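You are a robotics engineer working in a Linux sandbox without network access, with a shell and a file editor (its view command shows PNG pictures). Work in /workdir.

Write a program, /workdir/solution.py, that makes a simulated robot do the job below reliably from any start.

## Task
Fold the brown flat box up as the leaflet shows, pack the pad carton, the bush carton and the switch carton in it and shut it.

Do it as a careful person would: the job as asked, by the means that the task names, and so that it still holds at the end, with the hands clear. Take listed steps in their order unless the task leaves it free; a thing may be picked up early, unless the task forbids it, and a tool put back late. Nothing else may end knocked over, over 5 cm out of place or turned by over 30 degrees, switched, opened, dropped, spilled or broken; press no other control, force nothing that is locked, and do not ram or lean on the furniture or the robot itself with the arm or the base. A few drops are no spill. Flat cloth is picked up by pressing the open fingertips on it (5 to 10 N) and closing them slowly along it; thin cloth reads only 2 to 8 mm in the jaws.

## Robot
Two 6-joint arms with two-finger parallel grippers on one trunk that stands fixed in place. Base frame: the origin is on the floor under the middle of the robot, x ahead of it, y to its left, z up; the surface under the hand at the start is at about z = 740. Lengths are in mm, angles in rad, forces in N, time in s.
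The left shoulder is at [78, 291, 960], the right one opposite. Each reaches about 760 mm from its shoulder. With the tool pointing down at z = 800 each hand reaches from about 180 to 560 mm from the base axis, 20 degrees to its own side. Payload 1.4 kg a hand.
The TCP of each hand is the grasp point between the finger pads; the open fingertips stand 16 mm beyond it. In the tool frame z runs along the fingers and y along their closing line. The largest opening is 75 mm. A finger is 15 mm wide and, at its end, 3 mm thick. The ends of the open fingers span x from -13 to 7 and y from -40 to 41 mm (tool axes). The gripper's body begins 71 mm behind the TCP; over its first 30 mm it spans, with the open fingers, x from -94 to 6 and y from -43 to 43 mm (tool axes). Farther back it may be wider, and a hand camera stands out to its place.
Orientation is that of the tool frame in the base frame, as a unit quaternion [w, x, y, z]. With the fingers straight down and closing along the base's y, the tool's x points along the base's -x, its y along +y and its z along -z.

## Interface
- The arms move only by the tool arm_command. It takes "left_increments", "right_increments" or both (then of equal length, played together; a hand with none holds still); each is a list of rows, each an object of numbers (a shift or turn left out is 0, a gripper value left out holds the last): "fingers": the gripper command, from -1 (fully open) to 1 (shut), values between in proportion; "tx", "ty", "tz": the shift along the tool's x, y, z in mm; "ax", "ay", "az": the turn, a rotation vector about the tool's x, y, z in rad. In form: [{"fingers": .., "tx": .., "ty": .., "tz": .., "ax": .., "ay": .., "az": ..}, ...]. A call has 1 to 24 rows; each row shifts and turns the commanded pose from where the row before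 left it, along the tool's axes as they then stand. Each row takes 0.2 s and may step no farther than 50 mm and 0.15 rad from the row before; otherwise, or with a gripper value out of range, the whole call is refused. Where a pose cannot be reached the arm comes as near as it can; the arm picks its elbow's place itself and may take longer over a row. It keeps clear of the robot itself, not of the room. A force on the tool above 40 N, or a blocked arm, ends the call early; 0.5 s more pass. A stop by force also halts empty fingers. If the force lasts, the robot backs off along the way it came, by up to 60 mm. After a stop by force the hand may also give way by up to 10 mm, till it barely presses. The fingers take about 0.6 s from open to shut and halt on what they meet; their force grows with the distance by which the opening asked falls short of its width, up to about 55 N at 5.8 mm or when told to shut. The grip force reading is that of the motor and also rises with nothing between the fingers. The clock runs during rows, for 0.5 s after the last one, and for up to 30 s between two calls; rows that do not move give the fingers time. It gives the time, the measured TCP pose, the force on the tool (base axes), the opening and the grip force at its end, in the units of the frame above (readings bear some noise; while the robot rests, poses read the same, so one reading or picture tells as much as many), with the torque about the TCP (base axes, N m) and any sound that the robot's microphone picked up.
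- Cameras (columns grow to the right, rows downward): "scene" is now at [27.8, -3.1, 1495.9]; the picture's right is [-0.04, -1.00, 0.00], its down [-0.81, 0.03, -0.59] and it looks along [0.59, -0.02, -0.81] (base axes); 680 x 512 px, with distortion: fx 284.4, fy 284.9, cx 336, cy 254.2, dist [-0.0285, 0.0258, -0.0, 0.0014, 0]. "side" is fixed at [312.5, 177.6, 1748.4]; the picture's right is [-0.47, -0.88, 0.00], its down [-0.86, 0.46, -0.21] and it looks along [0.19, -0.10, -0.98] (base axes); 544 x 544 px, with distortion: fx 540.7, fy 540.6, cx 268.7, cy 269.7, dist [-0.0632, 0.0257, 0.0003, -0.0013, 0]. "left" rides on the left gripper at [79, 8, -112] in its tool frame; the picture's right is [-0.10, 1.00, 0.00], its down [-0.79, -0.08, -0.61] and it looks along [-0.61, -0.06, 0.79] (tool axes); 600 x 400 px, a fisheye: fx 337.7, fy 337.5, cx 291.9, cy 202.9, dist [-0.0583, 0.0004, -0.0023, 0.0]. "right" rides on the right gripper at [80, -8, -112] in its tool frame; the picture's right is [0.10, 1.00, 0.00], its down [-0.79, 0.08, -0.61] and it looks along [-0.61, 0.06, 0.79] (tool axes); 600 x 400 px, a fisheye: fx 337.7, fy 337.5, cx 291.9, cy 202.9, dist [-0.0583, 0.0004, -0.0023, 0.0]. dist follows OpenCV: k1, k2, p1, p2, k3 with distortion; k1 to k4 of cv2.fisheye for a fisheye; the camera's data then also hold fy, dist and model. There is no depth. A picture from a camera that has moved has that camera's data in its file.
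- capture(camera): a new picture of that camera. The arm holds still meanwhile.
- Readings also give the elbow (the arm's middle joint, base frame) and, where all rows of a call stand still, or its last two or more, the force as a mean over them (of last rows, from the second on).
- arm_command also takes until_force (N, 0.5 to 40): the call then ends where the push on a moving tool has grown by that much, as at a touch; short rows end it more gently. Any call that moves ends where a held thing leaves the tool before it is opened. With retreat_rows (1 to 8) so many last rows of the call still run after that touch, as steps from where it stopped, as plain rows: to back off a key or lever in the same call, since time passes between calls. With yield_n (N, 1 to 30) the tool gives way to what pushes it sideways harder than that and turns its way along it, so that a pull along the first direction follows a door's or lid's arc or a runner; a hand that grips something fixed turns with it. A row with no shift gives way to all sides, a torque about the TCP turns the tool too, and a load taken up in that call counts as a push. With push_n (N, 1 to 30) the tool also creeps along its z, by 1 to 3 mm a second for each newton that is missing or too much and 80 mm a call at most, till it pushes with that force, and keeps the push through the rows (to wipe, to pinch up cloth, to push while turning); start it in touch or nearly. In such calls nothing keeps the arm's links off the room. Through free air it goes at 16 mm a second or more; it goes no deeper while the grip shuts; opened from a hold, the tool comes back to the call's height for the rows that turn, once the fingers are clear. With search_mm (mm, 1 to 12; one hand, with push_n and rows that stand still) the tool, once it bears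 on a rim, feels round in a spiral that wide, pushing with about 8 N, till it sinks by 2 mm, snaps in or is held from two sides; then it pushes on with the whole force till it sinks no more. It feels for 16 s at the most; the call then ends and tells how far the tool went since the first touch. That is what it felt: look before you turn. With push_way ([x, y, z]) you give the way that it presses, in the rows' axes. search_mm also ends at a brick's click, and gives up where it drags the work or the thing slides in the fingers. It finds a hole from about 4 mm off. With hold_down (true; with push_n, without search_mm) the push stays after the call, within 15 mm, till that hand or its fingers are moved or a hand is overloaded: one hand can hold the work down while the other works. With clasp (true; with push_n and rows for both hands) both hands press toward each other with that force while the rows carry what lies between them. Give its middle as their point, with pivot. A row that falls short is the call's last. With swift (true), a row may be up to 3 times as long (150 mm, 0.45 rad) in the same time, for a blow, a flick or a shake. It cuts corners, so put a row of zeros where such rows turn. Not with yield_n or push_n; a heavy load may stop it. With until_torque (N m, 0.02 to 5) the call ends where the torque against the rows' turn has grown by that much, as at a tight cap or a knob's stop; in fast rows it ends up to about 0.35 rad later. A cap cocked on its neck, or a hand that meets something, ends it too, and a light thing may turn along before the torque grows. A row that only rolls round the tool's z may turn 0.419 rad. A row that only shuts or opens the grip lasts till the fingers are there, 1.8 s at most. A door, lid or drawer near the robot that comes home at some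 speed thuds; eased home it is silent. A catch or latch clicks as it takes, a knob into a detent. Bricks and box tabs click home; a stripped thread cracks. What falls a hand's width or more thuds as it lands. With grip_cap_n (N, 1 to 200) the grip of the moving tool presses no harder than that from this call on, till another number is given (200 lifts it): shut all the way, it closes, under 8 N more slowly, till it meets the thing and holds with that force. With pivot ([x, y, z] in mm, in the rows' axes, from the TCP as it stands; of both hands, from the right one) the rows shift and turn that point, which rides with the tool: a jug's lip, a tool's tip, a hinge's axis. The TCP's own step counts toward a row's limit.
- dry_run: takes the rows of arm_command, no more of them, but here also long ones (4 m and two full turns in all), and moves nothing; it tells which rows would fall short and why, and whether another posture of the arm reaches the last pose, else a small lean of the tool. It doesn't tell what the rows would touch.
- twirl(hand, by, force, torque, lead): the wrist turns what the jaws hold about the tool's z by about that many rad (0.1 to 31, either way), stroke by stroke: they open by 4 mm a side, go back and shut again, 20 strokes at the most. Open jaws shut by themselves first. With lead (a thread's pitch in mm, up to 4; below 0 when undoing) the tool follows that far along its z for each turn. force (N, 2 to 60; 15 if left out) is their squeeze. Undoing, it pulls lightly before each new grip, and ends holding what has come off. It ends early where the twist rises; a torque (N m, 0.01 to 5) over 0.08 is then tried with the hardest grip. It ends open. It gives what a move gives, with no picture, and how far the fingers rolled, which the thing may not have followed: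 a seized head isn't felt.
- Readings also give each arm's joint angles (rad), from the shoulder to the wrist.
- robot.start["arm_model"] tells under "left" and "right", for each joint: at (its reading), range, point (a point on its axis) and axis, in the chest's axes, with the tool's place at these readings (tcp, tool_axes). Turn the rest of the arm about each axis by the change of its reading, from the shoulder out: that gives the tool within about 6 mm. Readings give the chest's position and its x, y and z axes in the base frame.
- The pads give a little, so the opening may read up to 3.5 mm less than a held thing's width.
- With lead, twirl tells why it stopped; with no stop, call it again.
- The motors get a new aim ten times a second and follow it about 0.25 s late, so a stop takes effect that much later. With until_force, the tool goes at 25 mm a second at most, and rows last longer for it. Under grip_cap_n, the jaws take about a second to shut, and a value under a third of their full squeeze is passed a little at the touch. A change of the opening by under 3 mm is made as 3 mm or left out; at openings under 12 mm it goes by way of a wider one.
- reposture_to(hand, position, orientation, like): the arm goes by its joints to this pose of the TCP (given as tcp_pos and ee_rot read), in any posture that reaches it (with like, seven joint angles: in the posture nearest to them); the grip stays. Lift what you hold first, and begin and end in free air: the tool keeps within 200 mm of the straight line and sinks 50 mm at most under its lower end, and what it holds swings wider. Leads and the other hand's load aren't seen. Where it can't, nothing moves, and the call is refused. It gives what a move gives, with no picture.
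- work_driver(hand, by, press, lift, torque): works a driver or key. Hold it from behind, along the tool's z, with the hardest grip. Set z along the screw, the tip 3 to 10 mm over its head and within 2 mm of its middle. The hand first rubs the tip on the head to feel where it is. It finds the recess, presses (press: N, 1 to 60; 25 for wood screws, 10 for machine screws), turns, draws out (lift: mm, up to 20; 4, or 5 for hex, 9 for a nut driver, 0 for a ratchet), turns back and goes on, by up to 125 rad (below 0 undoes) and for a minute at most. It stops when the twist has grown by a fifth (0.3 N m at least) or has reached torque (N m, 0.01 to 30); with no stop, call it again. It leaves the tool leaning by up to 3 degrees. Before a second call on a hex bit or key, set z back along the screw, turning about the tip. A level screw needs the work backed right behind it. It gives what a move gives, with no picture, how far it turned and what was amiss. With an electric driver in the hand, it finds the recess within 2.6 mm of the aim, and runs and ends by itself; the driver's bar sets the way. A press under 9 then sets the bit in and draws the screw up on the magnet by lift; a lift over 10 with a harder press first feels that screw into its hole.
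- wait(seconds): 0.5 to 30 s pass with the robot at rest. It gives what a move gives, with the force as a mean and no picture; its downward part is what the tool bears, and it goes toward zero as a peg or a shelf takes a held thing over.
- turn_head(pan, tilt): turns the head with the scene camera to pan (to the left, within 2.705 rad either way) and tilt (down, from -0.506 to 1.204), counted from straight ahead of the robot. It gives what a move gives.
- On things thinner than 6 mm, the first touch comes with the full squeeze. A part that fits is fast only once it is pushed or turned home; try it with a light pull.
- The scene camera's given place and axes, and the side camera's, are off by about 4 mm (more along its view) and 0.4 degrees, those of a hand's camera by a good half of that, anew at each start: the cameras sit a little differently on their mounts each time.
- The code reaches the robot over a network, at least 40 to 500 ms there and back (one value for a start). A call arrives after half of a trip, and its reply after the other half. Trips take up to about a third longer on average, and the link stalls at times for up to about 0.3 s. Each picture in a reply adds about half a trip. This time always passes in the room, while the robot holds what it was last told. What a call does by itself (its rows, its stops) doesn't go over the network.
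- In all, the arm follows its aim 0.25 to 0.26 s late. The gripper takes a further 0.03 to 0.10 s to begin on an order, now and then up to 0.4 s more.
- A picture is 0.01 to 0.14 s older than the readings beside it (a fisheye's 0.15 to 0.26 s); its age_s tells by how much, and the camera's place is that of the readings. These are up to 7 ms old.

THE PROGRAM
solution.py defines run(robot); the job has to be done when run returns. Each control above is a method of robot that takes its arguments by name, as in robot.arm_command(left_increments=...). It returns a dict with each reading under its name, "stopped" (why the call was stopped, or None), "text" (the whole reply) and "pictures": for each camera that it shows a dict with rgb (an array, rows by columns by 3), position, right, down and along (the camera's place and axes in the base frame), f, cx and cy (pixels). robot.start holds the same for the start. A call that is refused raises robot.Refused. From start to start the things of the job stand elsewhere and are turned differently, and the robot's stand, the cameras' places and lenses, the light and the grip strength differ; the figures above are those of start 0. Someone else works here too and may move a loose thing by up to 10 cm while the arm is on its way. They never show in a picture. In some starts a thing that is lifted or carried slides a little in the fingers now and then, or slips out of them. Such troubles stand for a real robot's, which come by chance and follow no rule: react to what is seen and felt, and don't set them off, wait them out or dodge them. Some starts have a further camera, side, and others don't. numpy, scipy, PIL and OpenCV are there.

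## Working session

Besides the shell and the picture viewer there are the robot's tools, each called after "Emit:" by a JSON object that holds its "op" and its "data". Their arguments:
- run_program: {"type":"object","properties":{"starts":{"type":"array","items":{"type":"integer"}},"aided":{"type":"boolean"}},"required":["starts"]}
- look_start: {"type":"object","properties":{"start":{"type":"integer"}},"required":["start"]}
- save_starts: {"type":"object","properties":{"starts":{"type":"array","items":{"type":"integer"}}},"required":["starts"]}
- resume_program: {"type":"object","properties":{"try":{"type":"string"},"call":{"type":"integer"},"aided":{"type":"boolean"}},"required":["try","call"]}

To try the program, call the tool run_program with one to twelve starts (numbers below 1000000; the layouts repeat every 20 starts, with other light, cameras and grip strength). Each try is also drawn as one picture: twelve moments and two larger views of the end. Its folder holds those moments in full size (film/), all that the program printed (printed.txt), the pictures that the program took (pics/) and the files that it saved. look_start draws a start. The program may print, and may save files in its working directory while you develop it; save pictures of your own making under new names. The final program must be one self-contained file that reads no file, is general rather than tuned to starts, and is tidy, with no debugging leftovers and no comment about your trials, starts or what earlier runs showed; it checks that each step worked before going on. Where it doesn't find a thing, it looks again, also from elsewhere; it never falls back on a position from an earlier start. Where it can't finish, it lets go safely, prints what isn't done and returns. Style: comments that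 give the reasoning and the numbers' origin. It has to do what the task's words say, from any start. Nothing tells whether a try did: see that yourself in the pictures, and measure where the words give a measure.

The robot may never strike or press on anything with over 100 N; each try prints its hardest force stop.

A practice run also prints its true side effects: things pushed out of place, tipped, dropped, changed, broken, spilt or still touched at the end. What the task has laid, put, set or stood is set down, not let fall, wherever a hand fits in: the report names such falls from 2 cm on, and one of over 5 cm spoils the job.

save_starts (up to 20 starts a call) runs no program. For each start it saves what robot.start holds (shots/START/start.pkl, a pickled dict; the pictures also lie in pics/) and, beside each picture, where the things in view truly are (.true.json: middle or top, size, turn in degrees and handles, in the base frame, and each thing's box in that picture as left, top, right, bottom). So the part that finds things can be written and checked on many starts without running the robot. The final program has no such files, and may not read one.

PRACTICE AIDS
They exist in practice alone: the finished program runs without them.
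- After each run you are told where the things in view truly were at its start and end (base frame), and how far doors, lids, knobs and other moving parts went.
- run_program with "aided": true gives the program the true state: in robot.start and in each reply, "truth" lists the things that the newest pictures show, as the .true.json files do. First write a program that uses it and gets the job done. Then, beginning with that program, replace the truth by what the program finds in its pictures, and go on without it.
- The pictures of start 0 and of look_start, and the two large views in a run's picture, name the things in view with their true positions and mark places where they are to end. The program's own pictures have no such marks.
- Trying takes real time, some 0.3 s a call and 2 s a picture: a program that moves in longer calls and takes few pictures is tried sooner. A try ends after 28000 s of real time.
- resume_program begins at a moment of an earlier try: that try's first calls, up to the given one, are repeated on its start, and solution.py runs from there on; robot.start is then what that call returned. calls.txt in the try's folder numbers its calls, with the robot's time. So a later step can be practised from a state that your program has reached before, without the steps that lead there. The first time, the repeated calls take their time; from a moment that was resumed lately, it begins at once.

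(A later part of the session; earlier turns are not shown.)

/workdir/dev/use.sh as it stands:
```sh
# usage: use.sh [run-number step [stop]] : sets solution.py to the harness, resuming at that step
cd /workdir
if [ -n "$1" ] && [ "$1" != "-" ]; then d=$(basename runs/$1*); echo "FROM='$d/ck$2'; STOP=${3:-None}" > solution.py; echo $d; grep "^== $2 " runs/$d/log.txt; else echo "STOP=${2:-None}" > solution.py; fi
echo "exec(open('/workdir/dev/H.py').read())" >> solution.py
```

```bash
cd /workdir; cat src/h_moves.py
```

```text
# ---------------------------------------------------------------- ways of working the card
#
# A crease bends like a spring up to 17 degrees and yields under a steady torque from there on.
# Let go, it keeps about 0.6 of what it was bent beyond those 17, and 5 to 8 degrees more if it was
# held for ten seconds. So a panel that is to stand square has to be folded almost flat.

YIELD_TORQUE = 100.0  # N mm, for a side or the front wall


def springback(top):
    """The angle at which a crease comes to rest after it was folded to top."""
    return 0.585 * (top - 17)


class Crease:
    """One of the base's creases, seen from its end. Angles: 0 lies flat outward, 90 is upright."""

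    def __init__(self, cell, x, y, out):
        self.cell, self.spot, self.outward = cell, (x, y, CARD / 2), out

    @property
    def hinge(self):
        return self.cell.at(*self.spot)

    def way(self, angle=0.0):
        return lean(self.cell.way(*self.outward), UP, angle)

    def plane(self, out, up):
        return self.way() * out + UP * up

    def at(self, radius, angle):
        """A point on the panel's outer face."""
        return self.hinge + radius * self.way(angle) - CARD / 2 * self.way(angle + 90)

    def polar(self, point):
        """The radius and the panel's angle at which its outer face touches a point."""
        out, up = (point - self.hinge) @ self.way(), (point - self.hinge)[2]
        radius = np.hypot(out, up)
        return radius, (np.arctan2(up, out) / DEG + 90) % 360 - 90 + CARD / 2 / radius / DEG

    def hand(self, slant, camera=-AHEAD, pitch=0.0):
        """Tool axes that close across the crease, the hand leaning outward by slant."""
        return hand_axes(self.way(270 - slant), camera - self.way() * (self.way() @ camera), pitch)

    def fingertip(self, axes, opening, outer=True):
        """The inner edge of the outer or the inner finger's end, in the tool's axes."""
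        return TIP + (0, np.sign(axes[:, 1] @ self.way()) * (1 if outer else -1) * opening / 2, 0)

    def pad_corner(self, axes, opening):
        """The lowest point of the outer finger's pad."""
        return self.fingertip(axes, opening) + (lowest_corner(axes, 0)[0] if abs(axes[2, 0]) > 0.05 else 1, 0, 1)


class Sweep:
    """Leads a fingertip round a crease.

    The arm gives by several mm a newton, so what the tip lags tells how much force was missing,
    and that is added for the next step.
    """

    def __init__(self, cell, arm, crease, axes, point, extra=0.0):
        self.cell, self.arm, self.crease, self.axes, self.point = cell, arm, crease, axes, point
        self.extra = vec(extra, 0)  # along the arc and along the crease
        self.along, self.aside = np.cross(UP, crease.way()), 0.0

    def step(self, at, force=None, speed=120, opening=None):
        return Step(at, self.axes, self.point, opening, force, speed)

    def reached(self):
        return self.crease.polar(self.arm.where(self.point))

    def keep_track(self):
        """Stays at the place along the crease where the finger is, as sliding on would cost grip."""
        self.aside = (self.arm.where(self.point) - self.crease.hinge) @ self.along

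    def to(self, angle, at, force, gain):
        ways, at = np.array([self.crease.way(angle + 90), self.along]), at + self.aside * self.along
        self.cell.go(self.arm, self.step(at, force + self.extra @ ways))
        lag = ways @ (at - self.arm.where(self.point))
        self.extra = self.extra + gain * lag / [self.arm.give(way, self.point) for way in ways]
        return lag[0]


class Hold:
    """A hand that hovers over the card, and then presses it onto the bench with its fingertips."""

    def __init__(self, cell, arm, spot, axes, opening, height=CARD):
        self.cell, self.arm, self.spot, self.height = cell, arm, spot, height
        self.pose = Step(ZERO, axes, lowest_corner(axes, 0) * (1, 0, 1), opening)
        cell.go(arm, arm.off(self.step(), -90 * axes[:, 2]), self.step(8))

    def step(self, height=0.0, **changes):
        return replace(self.pose, at=self.cell.at(*self.spot, self.height + height), **changes)

    def press(self, force, sideways=ZERO):
        self.cell.go(self.arm, self.step(speed=30), self.step(force=sideways - UP * force, speed=60))

    def leave(self):
        self.cell.go(self.arm, self.step(speed=60), self.step(15, speed=60),
                     self.arm.off(self.step(), -90 * self.pose.axes[:, 2]))


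def stance(cell, heading, pitch):
    """Axes of an upright hand whose camera is so many degrees round from straight ahead."""
    return hand_axes(-UP, rot(UP * cell.mirror * heading * DEG) @ AHEAD, pitch)


def lowest_corner(axes, opening):
    corners = np.array([(x, y * (opening / 2 + wall), 16)
                        for x in (-5, 7) for wall in (0, 2.5) for y in (1, -1)])
    return corners[(corners @ axes[2]).argmin()]


def touch_bench(cell, arm, step, opening):
    """Sets a fingertip on the bench, whose height is known, and so corrects the arm's own."""
    cell.go(arm, replace(step, at=step.at + UP * 4, speed=40),
            replace(step, at=step.at - UP * 2, force=-UP * 2, speed=20))
    corner, errors = lowest_corner(step.axes, opening), arm.errors(arm.joints)
    row = (errors[:3] - skew(arm.pose()[1] @ corner) @ errors[3:])[2:]
    height = arm.where(corner)[2] - TABLE + 0.05 * arm.felt[2]
    cell.belief.measure(ARMS[arm.name], row, row @ cell.belief.mean[ARMS[arm.name]] - height, 0.4)


def flick(cell, crease, axes, opening, width, push, angles, hold):
    """Lifts a flat panel, which no finger gets under, by the friction of a pad on its cut edge.

    The fingertip slides along the bench against the edge, pushes toward the crease and takes the
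    edge up through the angles. Gives the angle that the panel has sprung back to.
    """
    arm, out = cell.front, crease.way()
    corner, point = lowest_corner(axes, opening), crease.pad_corner(axes, opening)
    step = Sweep(cell, arm, crease, axes, point).step

    def edge(beyond=0.0, height=0.0):
        return crease.at(width + beyond, 0) + UP * ((point - corner) @ axes[2] + height)

    def lift(push, angles, rest):
        def force(angle):
            bend = YIELD_TORQUE * min(angle / 17, 1) / width
            return bend * crease.way(angle + 90) - push * crease.way(angle)

        sweep = Sweep(cell, arm, crease, axes, point, 1)
        cell.go(arm, step(edge(), -out * min(push, 5) - UP * 3, 20), step(edge(0, -2), -out * 4 - UP * 5, 20),
                step(edge(), -out * push - UP * 2, 20))
        sweep.keep_track()
        for angle in angles:
            for _ in range(3):
                lag = sweep.to(angle, crease.at(width, angle), force(angle), (0.8, 0.4))
                # Off the edge, the finger springs in over the card.
                if (arm.where(point) - crease.hinge) @ crease.way(angle) < width - 9:
                    cell.go(arm, step(arm.where(point) + UP * 40))
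                    return False
                if lag < min(3 if angle == angles[-1] else 7, 0.4 * width * angle * DEG):
                    break
        # Let go at once, the edge would snap off the pad. So it is led back down as the push eases.
        half = (angles[-1] + rest) / 2
        cell.go(arm, step(crease.at(width, half), 0.7 * force(half), 200),
                step(crease.at(width, rest), -0.3 * push * crease.way(rest), 200),
                step(crease.at(width + 8, rest), speed=60))
        return True

    rest = springback(angles[-1]) - 1
    for _ in range(5):
        cell.go(arm, arm.off(step(edge(6), opening=opening), UP * 70), step(edge(6, 12)))
        cell.look(arm)
        touch_bench(cell, arm, step(edge(5)), opening)
        hold.press(17, out * max(push - 4, 0) / 2)
        # At first only the finger's corner bears on the cut face, and soon slides off it. But after
        # a nudge the crease's friction keeps the edge a millimetre up, where it lies on the pad.
        if lift(4, (2, 4.5), 3):
            cell.go(arm, step(edge(6, 3), speed=40), step(edge(5, -2), -UP * 2, 20))
            if lift(push, angles, rest):
                return rest
    raise Trouble("the edge keeps slipping off the finger")


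def roll_over(cell, arm, name, root, out, along, radius, top, seconds, pitches=(0,)):
    """Takes an ear or a wing between the fingers and folds it to top by rolling the hand.

    root is the point of the crease that the fingertips are level with, out the way from there into
    the flat panel and along the way on along the crease, toward the hand.
    """
    def frame():
        shift, axes = cell.belief.shape().frames[PANELS[name][0]]
        return shift + axes @ vec(*root, 0), axes @ vec(*out, 0), axes @ vec(*along, 0), axes[:, 2]

    def step(angle, opening, back=0.0, roll=None, speed=100):
        axes = hand_axes(-crease, side * lean(flat, inward, angle if roll is None else roll), pitch)
        return Step(centre + radius * lean(flat, inward, angle) + back * crease, axes, TIP, opening, None, speed)

    centre, flat, crease, inward = frame()
    start = cell.belief.angle(name)
    # The wrist may not roll all the way. It then starts part way round and the shutting jaws
    # bring the panel there.
    choices = []
    for side, pitch in itertools.product((1, -1), pitches):
        angles = list(itertools.takewhile(lambda angle: arm.margin(step(angle, 0).at, step(angle, 0).axes) > 0.14,
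                                          range(top, int(start) - 10, -8)))
        if angles:
            choices.append((max(angles[-1], start, 0) + abs(pitch) / 2, max(angles[-1], start), side, pitch))
    if not choices:
        raise Trouble(f"the {arm.name} hand cannot roll over {name}")
    _, first, side, pitch = min(choices)
    middle, opening = (start + first) / 2, min(75, 46 + 0.7 * (first - start))
    cell.go(arm, arm.off(step(middle, opening, roll=first), crease * 70))
    cell.look(arm)
    centre, flat, crease, inward = frame()
    cell.go(arm, step(middle, opening, roll=first, speed=80), step(first, 30, speed=40), *[step(first, 16)] * 2)
    cell.grip(arm, step(first, 0), 200, 1)
    cell.go(arm, *[step(angle, 0) for angle in np.linspace(first, top, 14)[1:]])
    cell.pause(seconds if start < 60 else 25)
    held, rest = arm.opening > 1, springback(top) + 2
    cell.go(arm, *[step(angle, 0) for angle in np.linspace(top, rest, 6)[1:]], *[step(rest, 30)] * 2,
            step(rest, 30, 30), arm.off(step(rest, 30), crease * 70))
    cell.belief.expect(name, 90, 5)
    cell.belief.shaken(5, 2)
    if not held:
        raise Trouble(f"{name} slipped out of the fingers")


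def drag_spots(cell, goal):
    """For each arm a spot on the flat ends of the blank that it can press all the way to the goal."""
    def fits(arm, spot):
        ends = [drag_step(arm, place, spot).at for place in (cell.belief.mean[:3], goal)]
        return all(at[0] > max(cell.bench_edge + 15, 250) and 240 < np.linalg.norm((at - arm.foot)[:2]) < 530
                   for at in ends)

    # Far apart, the two fingers turn the blank best.
    lines = {cell.front: (-155, -100, -40), cell.back: (275, 225, 170)}
    spots = {arm: next((spot[::-1] for spot in itertools.product(ys, (0, 40, -40, 70, -70))
                        if fits(arm, spot[::-1])), None) for arm, ys in lines.items()}
    return {arm: spot for arm, spot in spots.items() if spot}


def drag_step(arm, place, spot, shift=ZERO, **changes):
    at = vec(*place[:2], TABLE + CARD) + rot(UP * place[2]) @ vec(*spot, 0)
    tilt = np.clip((np.linalg.norm((at - arm.foot)[:2]) - 430) / 4.3, 0, 30)  # upright, it reaches 485 mm
    return Step(at + shift, arm.easy_axes(at, tilt, 30), **changes)


def drag(cell, goal):
    """Slides the blank under both hands' fingertips. Their pads grip it better than the bench does."""
    spots, press = drag_spots(cell, goal), -9 * UP
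    if not spots:
        raise Trouble("the blank is out of reach")

    def each(steps):
        cell.move({arm: steps(arm) for arm in spots})

    def step(arm, share, shift=ZERO, **changes):
        return drag_step(arm, start + change * share, spots[arm], shift, **changes)

    start, change = cell.belief.mean[:3].copy(), 0
    each(lambda arm: [step(arm, 0, UP * 100, opening=0, speed=FAST)])
    cell.look(next(iter(spots)))
    start = cell.belief.mean[:3].copy()
    change = np.r_[goal[:2] - start[:2], wrap(goal[2] - start[2])]
    each(lambda arm: [step(arm, 0, UP * 12), step(arm, 0, speed=30), step(arm, 0, force=press, speed=60)])
    landed = {arm: (arm.where() - step(arm, 0).at) * (1, 1, 0) for arm in spots}
    count = 1 + int(max(np.linalg.norm(step(arm, 1).at - step(arm, 0).at) for arm in spots) / 12)

    def pull(arm, share):
        """Too little for the bench's friction of 0.45, so that the blank never runs past its goal."""
        return 0.35 * 9 * unit(step(arm, share).at - step(arm, share - 1 / count).at + 1e-6)

    each(lambda arm: [step(arm, share, landed[arm], force=press + pull(arm, share), speed=70)
                      for share in np.arange(1, count + 1) / count])
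    pulls = {arm: pull(arm, 1) for arm in spots}
    for _ in range(4):
        short = {arm: (step(arm, 1, landed[arm]).at - arm.where()) * (1, 1, 0) for arm in spots}
        if max(map(np.linalg.norm, short.values())) < 4:
            break
        pulls = {arm: pulls[arm] + short[arm] / 8 for arm in spots}  # the arms give 8 mm a newton
        each(lambda arm: [step(arm, 1, landed[arm], force=press + pulls[arm], speed=20)])
    end = {arm: (arm.where() - step(arm, 1).at) * (1, 1, 0) for arm in spots}
    each(lambda arm: [step(arm, 1, end[arm], force=press), step(arm, 1, end[arm], speed=60),
                      step(arm, 1, end[arm] + UP * 15, speed=60), step(arm, 1, UP * 130)])
    cell.belief.mean[:3] = start + change
    cell.belief.shaken(10, 3)


def lies_at(cell, goal, shift, turn):
    place = cell.belief.mean[:3]
    return np.linalg.norm(place[:2] - goal[:2]) < shift and abs(wrap(place[2] - goal[2])) < turn * DEG


def bring(cell, goal):
    """Drags the blank till it lies within 10 mm and 3 degrees of the goal."""
    for _ in range(4):
        if lies_at(cell, goal, 10, 3):
            return
        drag(cell, goal)
        if not all([cell.sees_box(arm) for arm in cell.arms]):
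            cell.park()
            cell.survey()
    if not lies_at(cell, goal, 15, 5):
        raise Trouble("the blank does not follow the fingers")
```

View /workdir/runs/111_start1006/film.png

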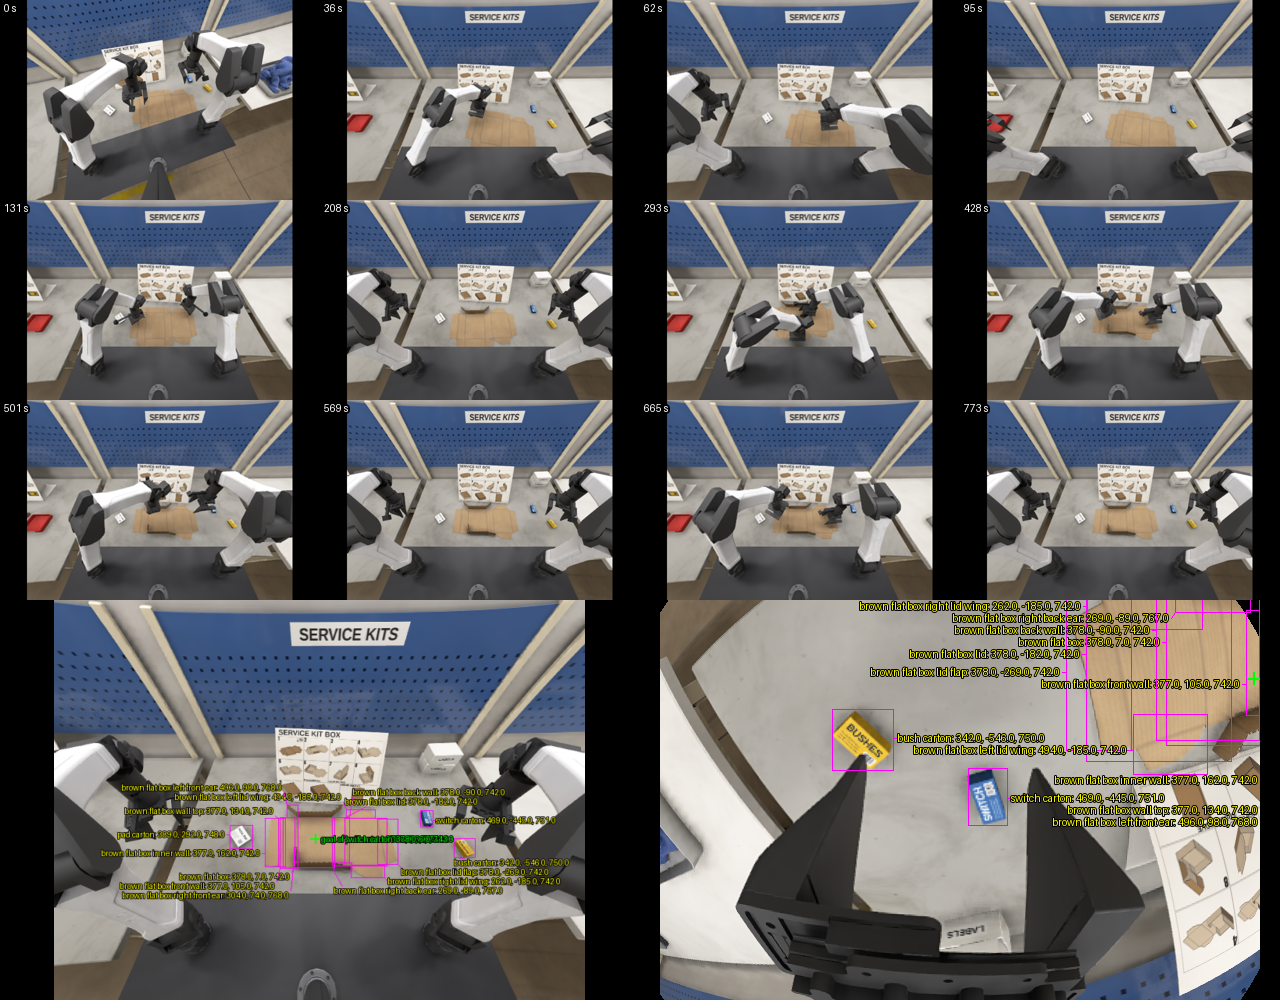

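```bash
cd /workdir; ls runs/111_start1006; ls runs/111_start1006/pics | tail -60 | tr '\n' ' '; echo; sed -n 270,330p runs/111_start1006/calls.txt | cut -c1-200; cat dev/H.py
```

```text
calls.txt
film
film.png
pics
printed.txt
solution.py
238_left.json 238_left.png 242_right.json 242_right.png 248_left.json 248_left.png 254_left.json 254_left.png 256_right.json 256_right.png 263_left.json 263_left.png 274_left.json 274_left.png 283_scene.json 283_scene.png 286_left.json 286_left.png 290_right.json 290_right.png 302_left.json 302_left.png 311_scene.json 311_scene.png 314_left.json 314_left.png 318_right.json 318_right.png 330_left.json 330_left.png 339_scene.json 339_scene.png 342_left.json 342_left.png 346_right.json 346_right.png 358_left.json 358_left.png 366_scene.json 366_scene.png 369_left.json 369_left.png 373_right.json 373_right.png 385_left.json 385_left.png 393_scene.json 393_scene.png 396_left.json 396_left.png 400_right.json 400_right.png 412_left.json 412_left.png 420_scene.json 420_scene.png 423_left.json 423_left.png 427_right.json 427_right.png 
270 509.1 s arm_command
271 509.3 s capture
272 512.5 s arm_command
273 513.6 s wait
274 513.8 s capture
275 516.9 s arm_command
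276 520.6 s arm_command
277 521.8 s wait
278 522.0 s capture
279 525.6 s arm_command
280 529.3 s arm_command
281 531.4 s arm_command
282 532.5 s arm_command
283 533.4 s arm_command
284 536.8 s arm_command
285 538.9 s arm_command
286 544.6 s arm_command
287 546.6 s arm_command
288 547.8 s wait
289 548.0 s capture
290 552.4 s arm_command
291 554.1 s arm_command
292 557.0 s arm_command
293 560.4 s arm_command
294 566.0 s arm_command
295 568.1 s arm_command
296 569.0 s arm_command
297 569.2 s capture
298 572.5 s arm_command
299 573.6 s wait
300 573.8 s capture
301 576.9 s arm_command
302 580.4 s arm_command
303 581.6 s wait
304 581.8 s capture
305 585.4 s arm_command
306 589.6 s arm_command
307 591.7 s arm_command
308 592.8 s arm_command
309 593.7 s arm_command
310 597.1 s arm_command
311 599.2 s arm_command
312 605.0 s arm_command
313 607.1 s arm_command
314 608.3 s wait
315 608.5 s capture
316 612.8 s arm_command
317 614.5 s arm_command
318 617.5 s arm_command
319 621.0 s arm_command
320 626.6 s arm_command
321 628.7 s arm_command
322 629.6 s arm_command
323 629.8 s capture
324 633.0 s arm_command
325 634.1 s wait
326 634.3 s capture
327 637.4 s arm_command
328 641.1 s arm_command
329 642.2 s wait
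330 642.4 s capture
# harness for the final source: logs truth against belief, checkpoints each step, resumes
SRC='/workdir/src'
exec(open('/workdir/dev/h.py').read())
def caller():
    f=sys._getframe(2); n=[]
    while f and len(n)<1:
        if f.f_code.co_name not in('go','move','_mv','each','both','grip','park','<lambda>','fit','look','<listcomp>','to','_ft','squeeze','_g'): n.append('%s:%d'%(f.f_code.co_name,f.f_lineno))
        f=f.f_back
    return n[0]
def errs(c):
    r=c.robot; t=r.T.get('brown flat box'); o=''
    if t and 'brown flat box' in r.fresh: o='dbox %s %.1f'%(c.belief.mean[:2]-t['centre'][:2],wrap(c.belief.mean[2]-t['yaw']*DEG)/DEG)
    return o+''.join(' %s:%.0f/%.0f'%(nm(k),c.belief.angle(k),v) for k,v in r.angles().items() if abs(c.belief.angle(k)-v)>2.5)
def things(c):
    r=c.robot; o=''; seen=vars(r).setdefault('cs',{})
    for n in CARTONS:
        t=r.T.get(n+' carton')
        if t:
            v=np.r_[t['centre'],t['yaw'],t.get('tilt',0)]
            if n not in seen or np.abs(seen[n]-v).max()>3: seen[n]=v; o+=' %s%s'%(n,v.round().astype(int).tolist())
    return o
_move,_obs,_attempt,_find,_scan=Cell.move,Belief.observe,attempt,find_carton,Belief.scan
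def _mv(c,paths,*a,**k):
    try: _move(c,paths,*a,**k)
    finally:
        B=rot(UP*c.belief.mean[2]); o=''
        for arm,st in paths.items():
            s=st[-1]; e=(arm.where(TIP if s.point is None else s.point)-s.at)@B
            o+=' %s e%s o%.0f L%.0f F%s'%('fb'[arm is c.back],e.round().astype(int).tolist(),arm.opening,np.linalg.norm(arm.command[0]-arm.reading[0]),(arm.felt@B).round().astype(int).tolist())
        LOG(caller()+o.replace(', ',','),c.robot.say()+things(c))
def _ft(b,pic,*a):
    r=_obs(b,pic,*a); LOG('   fit p%d'%CELL.robot.pics,r,errs(CELL)); return r
def _sc(b,pic,ranges):
    _scan(b,pic,ranges); LOG('   scan',{nm(k):(round(b.angle(k)),CELL.robot.T.get('brown flat box '+{v:n for n,v in SHORT.items()}[k],{}).get('now')) for k in ranges})
def find_carton(pic,name,*a,**k):
    p=_find(pic,name,*a,**k); t=CELL.robot.T.get(name+' carton')
    LOG('   find',name,None if p is None else '%s %.0f'%(p[:2]-t['centre'][:2],wrap(2*(p[2]-t['yaw']*DEG))/2/DEG) if t else p); return p
_pic=Cell.picture
def _p(c,arm=None):
    r=c.robot; r.pics=r.n+1; p=_pic(c,arm); d={k:v for k,v in vars(p).items() if k not in('light','brown','hidden','rgb')}
    pickle.dump(dict(pic=d,png=cv2.imencode('.png',p.rgb[...,::-1])[1],belief=plain(c.belief),angles={k:r.T['brown flat box '+n].get('now',0) for n,k in SHORT.items() if 'brown flat box '+n in r.T},box=r.box(),index=c.index,T={n:r.T.get(n+' carton') for n in CARTONS}),open('p%03d.pkl'%r.n,'wb'))
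    return p
if 'Off' not in globals(): Cell.move,Belief.observe,Belief.scan,Cell.picture=_mv,_ft,_sc,_p
_sights=Cell.sights
def _si(c,creases):
    pics=_sights(c,creases); r=c.robot
    pickle.dump(dict(pics=[{k:v for k,v in vars(p).items() if k not in('light','brown','hidden')} for p in pics],belief=plain(c.belief),creases=creases,angles={k:r.T['brown flat box '+n].get('now',0) for n,k in SHORT.items() if 'brown flat box '+n in r.T},box=r.box(),index=c.index),open('sight%03d.pkl'%r.n,'wb'))
    return pics
if 'Off' not in globals(): Cell.sights=_si
def key(rep): return '%.1f_%d'%(rep['t'],round(1000*sum(rep['left_joint angles']+rep['right_joint angles'])))
def run(robot):
    global CELL,print
    import builtins,traceback
    def print(*a): LOG('PRINT',*a); builtins.print(*a)
    spy=Spy(robot); spy.pics=0; first=0; spy.t=0
    if globals().get('FROM'):
        CELL=c=restore(spy,FROM); first=c.index; LOG('from',FROM)
        vars(c).update({k:v for k,v in vars(Cell(Spy(type('R',(),dict(start=pickle.load(open('/workdir/shots/13/start.pkl','rb')),Refused=0))))).items() if k not in vars(c)})
    else: CELL=c=Cell(spy)
    t0=time.time()
    try:
        for i,(what,work,doubts) in enumerate(job(c)):
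            if i<first: continue
            c.index=i; LOG('==',i,what,'call',spy.n,'t',spy.t,'real %.0f'%(time.time()-t0))
            if i: checkpoint(c,'ck%d'%i)
            if i==globals().get('STOP'): return
            if not attempt(c,what,work,doubts): LOG('FAILED',what); c.back_off(); break
        c.picture(); spy.told={}; spy.lb=''; spy.cs={}; LOG('END',spy.say(),things(c),'t',spy.t,'real %.0f'%(time.time()-t0))
    except Exception: LOG('CRASH',traceback.format_exc()[-900:])
def checkpoint(c,name):
    pickle.dump(dict(n=c.robot.n,cell=plain(c),refs={},belief=plain(c.belief),left=plain(c.left),right=plain(c.right)),open(name+'.pkl','wb'))
```

```bash
cd /workdir; cat src/a_head.py src/e_arm.py src/g_cell.py
```

```text
"""Folds the flat service kit box, packs the three cartons and shuts the lid."""
import itertools
import re
from contextlib import suppress
from dataclasses import dataclass, replace

import cv2
import numpy as np
from scipy.ndimage import binary_fill_holes, map_coordinates
from scipy.spatial.transform import Rotation

DEG = np.pi / 180
UP = np.array([0.0, 0.0, 1.0])
AHEAD = np.array([1.0, 0.0, 0.0])
ZERO = np.zeros(3)
TABLE = 740.0  # height of the bench top, from the task; the arms' calibration takes up the rest


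class Trouble(Exception):
    """A step went wrong in a way that looking again and retrying may mend."""


def vec(*values):
    return np.array(values, float)


def unit(v):
    return v / np.linalg.norm(v)


def lean(way, toward, angle):
    """A way turned by so many degrees toward another that is square to it."""
    return way * np.cos(angle * DEG) + toward * np.sin(angle * DEG)


def rot(v):
    """The rotation matrix of a rotation vector."""
    return cv2.Rodrigues(np.asarray(v, float))[0]


def rotvec(matrix):
    return Rotation.from_matrix(matrix).as_rotvec()


def skew(v):
    return np.array([[0, -v[2], v[1]], [v[2], 0, -v[0]], [-v[1], v[0], 0]])


def nearest_rotation(matrix):
    u, _, v = np.linalg.svd(matrix)
    return u @ v


def wrap(angle):
    return (angle + np.pi) % (2 * np.pi) - np.pi


# ---------------------------------------------------------------- the arms

JOINTS = [0, 1, 3, 4, 5, 6]  # the third of the seven readings is not a joint of this arm
# From the force read against the lag behind the command: each joint's stiffness (N m a rad), and
# the lag that its friction leaves (rad).
STIFFNESS = vec(70, 75, 75, 10, 10, 10)
FRICTION_LAG = vec(4, 9, 9, 9, 5, 7) / 1000
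FLEX = 0.1  # under load the links bend by a further tenth of the joints' lag, which no reading shows
MID_POSTURE = vec(0.7, 0.6, 1.6, 0.9, 1.57, 0)
TIP = vec(0, 0, 15)  # the end of the shut fingers, in the tool's axes
FINGER_ENDS = np.array([(6.4, 39, 14.6), (6.4, -39, 14.6)])  # the open ends as the camera sees them
ROW_TIME = 0.2
FAST = 230.0  # mm a second: just under a row's limit


@dataclass
class Step:
    """Bring the tool's point to at, with these axes, this opening and this force on the work."""
    at: np.ndarray
    axes: np.ndarray
    point: np.ndarray = None
    opening: float = None
    force: np.ndarray = None
    speed: float = 150.0


class Arm:
    """One arm: its kinematics, its true place, and the rows that take it along a path."""

    def __init__(self, start, name, belief):
        self.name, self.belief = name, belief
        self.side = 1 if name == "left" else -1
        model = start["arm_model"][name]
        chest, axes = vec(*start["chest position"]), np.array(start["chest axes"]).T
        self.zero, self.limits = np.array(model["at"])[JOINTS], np.array(model["range"])[JOINTS]
        self.limits[2, 0] = 0.42  # the elbow is straight at 0.25, and near there its force readings run wild
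        self.points = np.array(model["point"])[JOINTS] @ axes.T + chest
        self.joint_axes = np.array([unit(axes @ model["axis"][j]) for j in JOINTS])
        self.tool = axes @ model["tcp"] + chest, nearest_rotation(axes @ np.array(model["tool_axes"]).T)
        self.foot, self.adrift = self.points[0], False
        self.read(start)
        self.restart()

    def read(self, reply):
        self.readings = list(reply[self.name + "_joint angles"])
        self.joints = np.array(self.readings)[JOINTS]
        w, x, y, z = reply[self.name + "_ee_rot"]
        self.reading = vec(*reply[self.name + "_tcp_pos"]), Rotation.from_quat([x, y, z, w]).as_matrix()
        self.opening = reply[self.name + "_opening"]
        self.felt = vec(*reply[self.name + "_ft_force"])

    def restart(self):
        self.command, self.commanded_joints = self.reading, self.joints
        self.goal_joints = self.joints
        self.force, self.lead, self.heading = ZERO, np.zeros(6), np.zeros(6)

    def chain(self, joints):
        """The tool's place and axes, a point on each joint's axis, and the tool's Jacobian."""
        turn, shift, points, axes = np.eye(3), ZERO, [], []
        for point, axis, angle in zip(self.points, self.joint_axes, joints - self.zero):
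            points.append(turn @ point + shift)
            axes.append(turn @ axis)
            local = rot(axis * angle)
            shift, turn = shift + turn @ (point - local @ point), turn @ local
        at, points, axes = turn @ self.tool[0] + shift, np.array(points), np.array(axes)
        return at, turn @ self.tool[1], points, np.vstack([np.cross(axes, at - points).T, axes.T])

    def solve(self, at, axes, joints=None):
        """Joints for a pose, and how far they stay from their limits (below 0: out of reach)."""
        if joints is None:
            bearing = np.arctan2(at[1] - self.foot[1], at[0] - self.foot[0])
            joints = np.r_[bearing * self.joint_axes[0, 2], MID_POSTURE[1:]]
        scale = vec(1, 1, 1, 200, 200, 200)
        for _ in range(60):
            now, now_axes, _, jacobian = self.chain(joints)
            error = np.r_[at - now, cv2.Rodrigues(axes @ now_axes.T)[0].ravel()] * scale
            if np.abs(error).max() < 0.02:
                return joints, min((joints - self.limits[:, 0]).min(), (self.limits[:, 1] - joints).min())
            jacobian = jacobian * scale[:, None]
            change = np.linalg.solve(jacobian.T @ jacobian + 25 * np.eye(6), jacobian.T @ error)
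            joints = joints + change * min(1, 0.4 / np.abs(change).max())
        return joints, -1.0

    def errors(self, joints, camera=False):
        """How the tool (or its camera) is shifted and turned by each error of ARM_SPREAD."""
        at, axes, points, jacobian = self.chain(joints)
        # Rough link masses (kg) are enough: the fitted sag of each joint scales its torque.
        loads = [(2, (points[1] + points[2]) / 2, 1.5), (3, (points[2] + points[3]) / 2, 1.0),
                 (4, points[4], 0.5), (5, points[5], 0.4), (6, at + axes @ (-35, 0, -100), 0.7)]
        torque = np.zeros(6)
        for count, centre, mass in loads:
            moments = np.cross(centre - points[:count], -UP * 9.81 * mass / 1000)
            torque[:count] += (moments * jacobian[3:, :count].T).sum(1)
        foot = np.eye(6)
        foot[:3, 3:] = -skew(at - self.foot)
        return np.hstack([jacobian, np.kron(np.eye(2), axes) * camera, (jacobian * torque)[:, 1:5],
                          foot, jacobian * (joints - MID_POSTURE)])

    def error(self, joints):
        return self.errors(joints) @ self.belief.mean[ARMS[self.name]]

    def see_fingers(self, picture):
        """The open fingers' ends in the hand's own picture show how its camera sits on its mount."""
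        at, axes = self.reading
        ends = at + FINGER_ENDS @ axes.T
        expected = picture.project(ends)
        found = [picture.finger_end(pixel) for pixel in expected]
        if self.opening > 74 and all(pixel is not None for pixel in found):
            points = ends.repeat(2, 0)
            gradient = pixel_gradient(picture, points, np.tile(np.eye(2), (2, 1)))
            mount = self.errors(self.joints, camera=True) - self.errors(self.joints)
            jacobian = -np.c_[gradient, np.cross(points - at, gradient)] @ mount
            self.belief.measure(ARMS[self.name], jacobian, (found - expected).ravel(), 1.0)

    def pose(self):
        """Where the tool truly is."""
        error = self.error(self.joints) - FLEX * self.chain(self.joints)[3] @ self.lead
        return self.reading[0] + error[:3], rot(error[3:]) @ self.reading[1]

    def pose_at(self, joints):
        """Where the tool truly is at these joint readings, without a load."""
        (at, axes), error = self.chain(joints)[:2], self.error(joints)
        return at + error[:3], rot(error[3:]) @ axes

    def where(self, point=TIP):
        at, axes = self.pose()
        return at + axes @ point

    def give(self, way, point=TIP):
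        """How many millimetres the tool's point gives along a way for each newton along it."""
        _, axes, _, jacobian = self.chain(self.joints)
        return ((np.r_[way, np.cross(axes @ point, way)] @ jacobian) ** 2 / STIFFNESS).sum() / 1000

    def margin(self, at, axes, point=TIP):
        """How far the joints stay from their limits (rad) with the tool's point at this place."""
        return self.joints_for(at - axes @ point, axes)[1]

    def away(self, at):
        return unit((at - self.foot) * (1, 1, 0))

    def easy_axes(self, at, tilt=0.0, roll=0.0):
        """The hand tilted away from the arm's foot, and rolled so that its camera goes outward."""
        camera = rot(-UP * self.side * roll * DEG) @ -self.away(at)
        return rot(np.cross(self.away(at), UP) * tilt * DEG) @ hand_axes(-UP, camera)

    def off(self, step, shift, **changes):
        """A step through free air, shifted from another. It tilts outward if its reach needs it."""
        at, point = step.at + shift, TIP if step.point is None else step.point
        tilted = (rot(np.cross(self.away(at), UP) * tilt * DEG) @ step.axes for tilt in range(0, 60, 4))
        axes = next((axes for axes in tilted if self.margin(at, axes, point) > 0.15), step.axes)
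        return replace(step, **{"at": at, "axes": axes, "force": None, "speed": FAST, **changes})

    def above(self, at, tilt=0.0, roll=0.0, opening=None):
        """A step through free air to an easy pose."""
        return self.off(Step(at, self.easy_axes(at, tilt, roll), opening=opening), ZERO)

    def joints_for(self, at, axes, near=None):
        """The joint readings at which the tool truly has this pose, and their margin."""
        near = self.solve(at, axes, near)[0]
        error = self.error(near)
        return self.solve(at - error[:3], rot(-error[3:]) @ axes, near)

    def rows_to(self, joints, opening):
        """Rows that take the command to these joints, within a row's 50 mm and 0.15 rad."""
        at, axes = self.chain(joints)[:2]
        count = 1 + int(max(np.linalg.norm(at - self.command[0]) / 47,
                            np.linalg.norm(rotvec(self.command[1].T @ axes)) / 0.14))
        rows = []
        for between in np.linspace(self.commanded_joints, joints, count + 1)[1:]:
            at, axes = self.chain(between)[:2]
            move = np.r_[self.command[1].T @ (at - self.command[0]), rotvec(self.command[1].T @ axes)]
            rows.append(dict(zip(("tx", "ty", "tz", "ax", "ay", "az"), move.tolist())))
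            if opening is not None:
                rows[-1]["fingers"] = float(np.clip(1 - opening / 37.5, -1, 1))
            self.command = at, axes
        self.commanded_joints = joints
        return rows

    def plan(self, step):
        """Rows for one step. The command leads the path by what force and friction will bend."""
        self.step = step
        point = TIP if step.point is None else step.point
        force = ZERO if step.force is None else step.force
        first, (last, margin) = self.goal_joints, self.joints_for(step.at - step.axes @ point, step.axes)
        if margin < 0.01:
            raise Trouble(f"the {self.name} arm cannot reach {step.at.round()}")
        start, start_axes = self.pose_at(first)
        start, start_force, stride = start + start_axes @ point, self.force, step.speed * ROW_TIME
        count = max(1, np.linalg.norm(step.at - start) / stride,
                    np.linalg.norm(rotvec(start_axes.T @ step.axes)) / 0.1,
                    np.linalg.norm(force - start_force) / max(2, stride / 4))
        rows = []
        for share in np.linspace(0, 1, int(np.ceil(count - 0.05)) + 1)[1:]:
            # The point goes straight. The hand turns as the joints would, so never past their limits.
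            between = first + (last - first) * share
            axes = self.pose_at(between)[1]
            joints, margin = self.joints_for(start + (step.at - start) * share - axes @ point, axes, between)
            joints = joints if margin > 0.08 else between
            self.force = start_force + (force - start_force) * share
            wrench = np.r_[self.force, np.cross(axes @ point, self.force)] / 1000
            lead = self.chain(joints)[3].T @ wrench / STIFFNESS
            # Friction opposes a joint's motion, or the growing load on one that stands still.
            loading = np.where(np.abs(lead) > np.abs(self.lead), lead - self.lead, 0)
            moving = joints - self.goal_joints
            drive = np.where(np.abs(moving) > 0.002, moving, moving + loading)
            self.heading = np.clip(self.heading + drive / 0.002, -1, 1)
            self.goal_joints, self.lead = joints, lead
            rows += self.rows_to(joints + (1 + FLEX) * lead + FRICTION_LAG * self.heading, step.opening)
        return rows


def hand_axes(along, camera, pitch=0.0):
    """Tool axes with the fingers along one way and the camera to another, then pitched toward it."""
    z = unit(along)
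    x = unit(camera - z * (z @ camera))
    return np.array([x, np.cross(z, x), z]).T @ rot(vec(0, pitch * DEG, 0))


# ---------------------------------------------------------------- the robot as a whole

PARKED = vec(300, 420, 950)  # the left hand's place out of the head's view of the box
WIDE = vec(180, 540, 1000)  # and out of its view of the whole bench


class Cell:
    """The robot's controls, with both arms and the belief kept up to date.

    The blank lies with its lid to the right or to the left. All moves are written for the right
    and mirrored for the left: front is the arm at the box's front wall, back the one at its lid.
    """

    def __init__(self, robot):
        self.robot, self.belief = robot, Belief()
        self.left, self.right = (Arm(robot.start, name, self.belief) for name in ("left", "right"))
        self.arms = (self.left, self.right)
        self.mirror, self.bench_edge, self.clicks, self.retaken = 1, None, 0, set()

    @property
    def front(self):
        return self.arms[::self.mirror][0]

    @property
    def back(self):
        return self.arms[::self.mirror][1]

    def other(self, arm):
        return self.right if arm is self.left else self.left

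    def way(self, x, y, z=0.0):
        """A way in the box's axes, in the room."""
        return rot(UP * self.belief.mean[2]) @ vec(x, y, z)

    def at(self, x, y, z=0.0):
        """A point in the box's axes, in the room."""
        return vec(*self.belief.mean[:2], TABLE) + self.way(x, y, z)

    def place(self, x, y=0.0, turn=0.0):
        """A place for the box, mirrored. Unturned, it lies straight across the bench."""
        return vec(x, y * self.mirror, (90 + self.mirror * (90 + turn)) * DEG)

    def read(self, reply):
        for arm in self.arms:
            arm.read(reply)
        self.clicks += reply["text"].count("click")

    def restart(self, arms, stopped=True):
        """Commands each hand to where it is.

        After a stop its command is only roughly known, and after a row out of reach it may be off.
        Close to other things the robot refuses; this is then made up for when the arm is parked.
        """
        for arm in arms:
            (at, axes), arm.adrift = arm.reading, True
            if stopped:
                arm.restart()
            x, y, z, w = Rotation.from_matrix(axes).as_quat()
            with suppress(self.robot.Refused):
                reply = self.robot.reposture_to(hand=arm.name, position=at.tolist(), orientation=[w, x, y, z],
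                                                like=arm.readings)
                arm.restart()
                arm.adrift = False
                self.read(reply)

    def move(self, paths, tries=10, **options):
        """Takes each arm along its steps, two arms step for step together."""
        before = [dict(vars(arm)) for arm in paths]
        rows, ends = {arm: [] for arm in paths}, []
        try:
            for steps in zip(*paths.values()):
                for arm, step in zip(paths, steps):
                    rows[arm] += arm.plan(step)
                ends.append(max(map(len, rows.values())))
                for some in rows.values():
                    some += [{}] * (ends[-1] - len(some))
        except Trouble:
            for arm, state in zip(paths, before):
                vars(arm).update(state)
            raise
        for first in range(0, ends[-1], 24):
            chunk = {arm.name + "_increments": rows[arm][first:first + 24] for arm in paths}
            reply = self.robot.arm_command(**chunk, **options)
            self.read(reply)
            if not reply["stopped"] and "out of reach" not in reply["text"]:
                continue
            pressing = {arm: [arm.step] for arm in self.arms if arm not in paths and arm.force.any()}
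            self.restart(self.arms, reply["stopped"])
            # Card that slides between the fingers passes for a thing lost: press on and carry on.
            row = re.search(r"row (\d+).*held thing left", reply["stopped"] or "")
            if not row or not tries:
                raise Trouble(reply["stopped"] or "out of reach")
            if pressing:
                self.move(pressing, tries - 1)
            done = np.searchsorted(ends, first + int(row[1]))
            return self.move({arm: steps[done:] for arm, steps in paths.items()}, tries - 1, **options)

    def go(self, arm, *steps, **options):
        self.move({arm: steps}, **options)

    def pause(self, seconds):
        self.read(self.robot.wait(seconds=seconds))

    def settle(self, arm):
        """A hand's picture is older than its readings, so the hand has to have come to rest."""
        for _ in range(5):
            before = arm.reading[0]
            self.pause(0.5)
            if np.linalg.norm(arm.reading[0] - before) < 1.5:
                return

    def grip(self, arm, step, force, least):
        """Shuts the fingers at this step, and checks that at least so many mm lie between them."""
        self.go(arm, *[replace(step, opening=0)] * 4, grip_cap_n=force)
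        if arm.opening < least:
            raise Trouble(f"the {arm.name} hand shut on nothing")

    def park(self, *arms, at=PARKED, opening=None):
        self.move({arm: [arm.above(at * (1, arm.side, 1), opening=opening)] for arm in arms or self.arms})
        self.restart([arm for arm in arms or self.arms if arm.adrift])

    def back_off(self):
        """Eases both hands where they are, lets go, draws them out along their fingers and parks."""
        for arm in self.arms:
            at, axes = arm.pose()
            here, opening = Step(at, axes, ZERO, speed=60), min(arm.opening + 20, 75)
            out = arm.off(here, -60 * axes[:, 2], speed=100)
            self.go(arm, here, *[replace(here, opening=opening)] * 2, out,
                    arm.off(out, UP * max(0, PARKED[2] - out.at[2])))
        self.park()

    def picture(self, arm=None):
        """A picture from a hand or else the head, with the known errors of its camera put right."""
        camera = arm.name if arm else "scene"
        if arm:
            self.settle(arm)
        reply = self.robot.capture(camera=camera)
        self.clicks += reply["text"].count("click")
        picture = Picture(reply["pictures"][camera])
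        if arm:
            arm.see_fingers(picture)
            picture.block, picture.pivot = ARMS[arm.name], arm.reading[0]
            picture.errors = arm.errors(arm.joints, camera=True)
        else:
            picture.block, picture.pivot = HEAD, picture.position
            picture.errors = np.kron(np.eye(2), picture.axes)
        picture.correct(picture.errors @ self.belief.mean[picture.block])
        if self.bench_edge:  # the floor may be as brown as the card
            floor = np.array([(x, y, TABLE) for x, y in ((-300, -500), (3, -500), (3, 500), (-300, 500))])
            picture.paint(picture.hidden, floor + AHEAD * self.bench_edge, 1, 20)
        return picture

    def sees_box(self, arm=None):
        return self.belief.observe(self.picture(arm)) > 0

    def look(self, arm):
        """Checks the box's place from this hand, else from the head. It may have slid meanwhile."""
        picture = self.picture(arm)
        for shift, turn in ((3, 1), (12, 4)):
            self.belief.shaken(shift, turn)
            if self.belief.observe(picture):
                return
        if not self.sees_box():
            raise Trouble("the box is not where it was")

    def survey(self):
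        """Finds the box with the head, wherever it lies and however far a raised lid has swung."""
        belief, picture = self.belief, self.picture()
        belief.shaken(4, 1)
        if belief.observe(picture):
            return picture
        # Shut, the box looks the same from both ends. Once found, it won't have turned round.
        yaws = belief.mean[2] + np.arange(-45, 46, 3) * DEG if self.bench_edge else np.arange(0, 360, 3) * DEG
        guesses = [belief.mean[BOX][3:].copy()]
        if belief.angle("back") > 5:
            for angles in resting_angles(COVER)[::3]:
                guesses.append(guesses[0].copy())
                guesses[-1][[CREASES.index(crease) for crease in COVER]] = angles * DEG
        (share, *place), angles = max(((find_box(picture, guess, yaws), guess) for guess in guesses),
                                      key=lambda found: found[0])
        if share < 0.5:
            raise Trouble("the box is not in view")
        belief.put(np.r_[place, angles])
        belief.observe(picture)
        return picture

    def sights(self, creases):
        """Pictures of these panels from the head and, slantwise from either side, from both hands."""
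        self.park()
        pictures = [self.survey()]
        corners = np.vstack([corners for corners, (name, _) in zip(self.belief.shape().panels(), OUTLINES)
                             if name in creases])
        target = (corners.min(0) + corners.max(0)) / 2
        height = max(corners[:, 2].max() for corners in self.belief.shape().panels()) + 50
        for arm in self.arms:
            # From here the target lies 300 mm off, in the half of the picture that the hand leaves free.
            at = arm.foot + arm.away(target) * max(np.linalg.norm((target - arm.foot)[:2]) - 90, 250)
            self.go(arm, arm.above(vec(*at[:2], max(target[2] + 150, height)), 24, opening=75))
            pictures.append(self.picture(arm))
            self.park(arm)
        return pictures

    def inspect(self, *groups):
        """Measures the angles of creases, group by group. Those of a group are searched together."""
        creases = [crease for group in groups for crease in group]
        for crease in creases:
            self.belief.expect(crease, self.belief.angle(crease), 8)
        pictures = self.sights(creases)
        for group in groups:
            self.belief.scan(pictures, group)
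        self.belief.shaken(3, 1)
        for picture in pictures:
            self.belief.observe(picture)
```

```bash
cd /workdir; python - <<'E'
import cv2,numpy as np
d='runs/111_start1006/pics/'
ims=[cv2.imread(d+n+'.png') for n in ('263_left','274_left','302_left','330_left')]
cv2.imwrite('/tmp/m.png',np.vstack([np.hstack(ims[:2]),np.hstack(ims[2:])]))
E
sh dev/use.sh - 7; cat solution.py
```

```text
STOP=7
exec(open('/workdir/dev/H.py').read())
```

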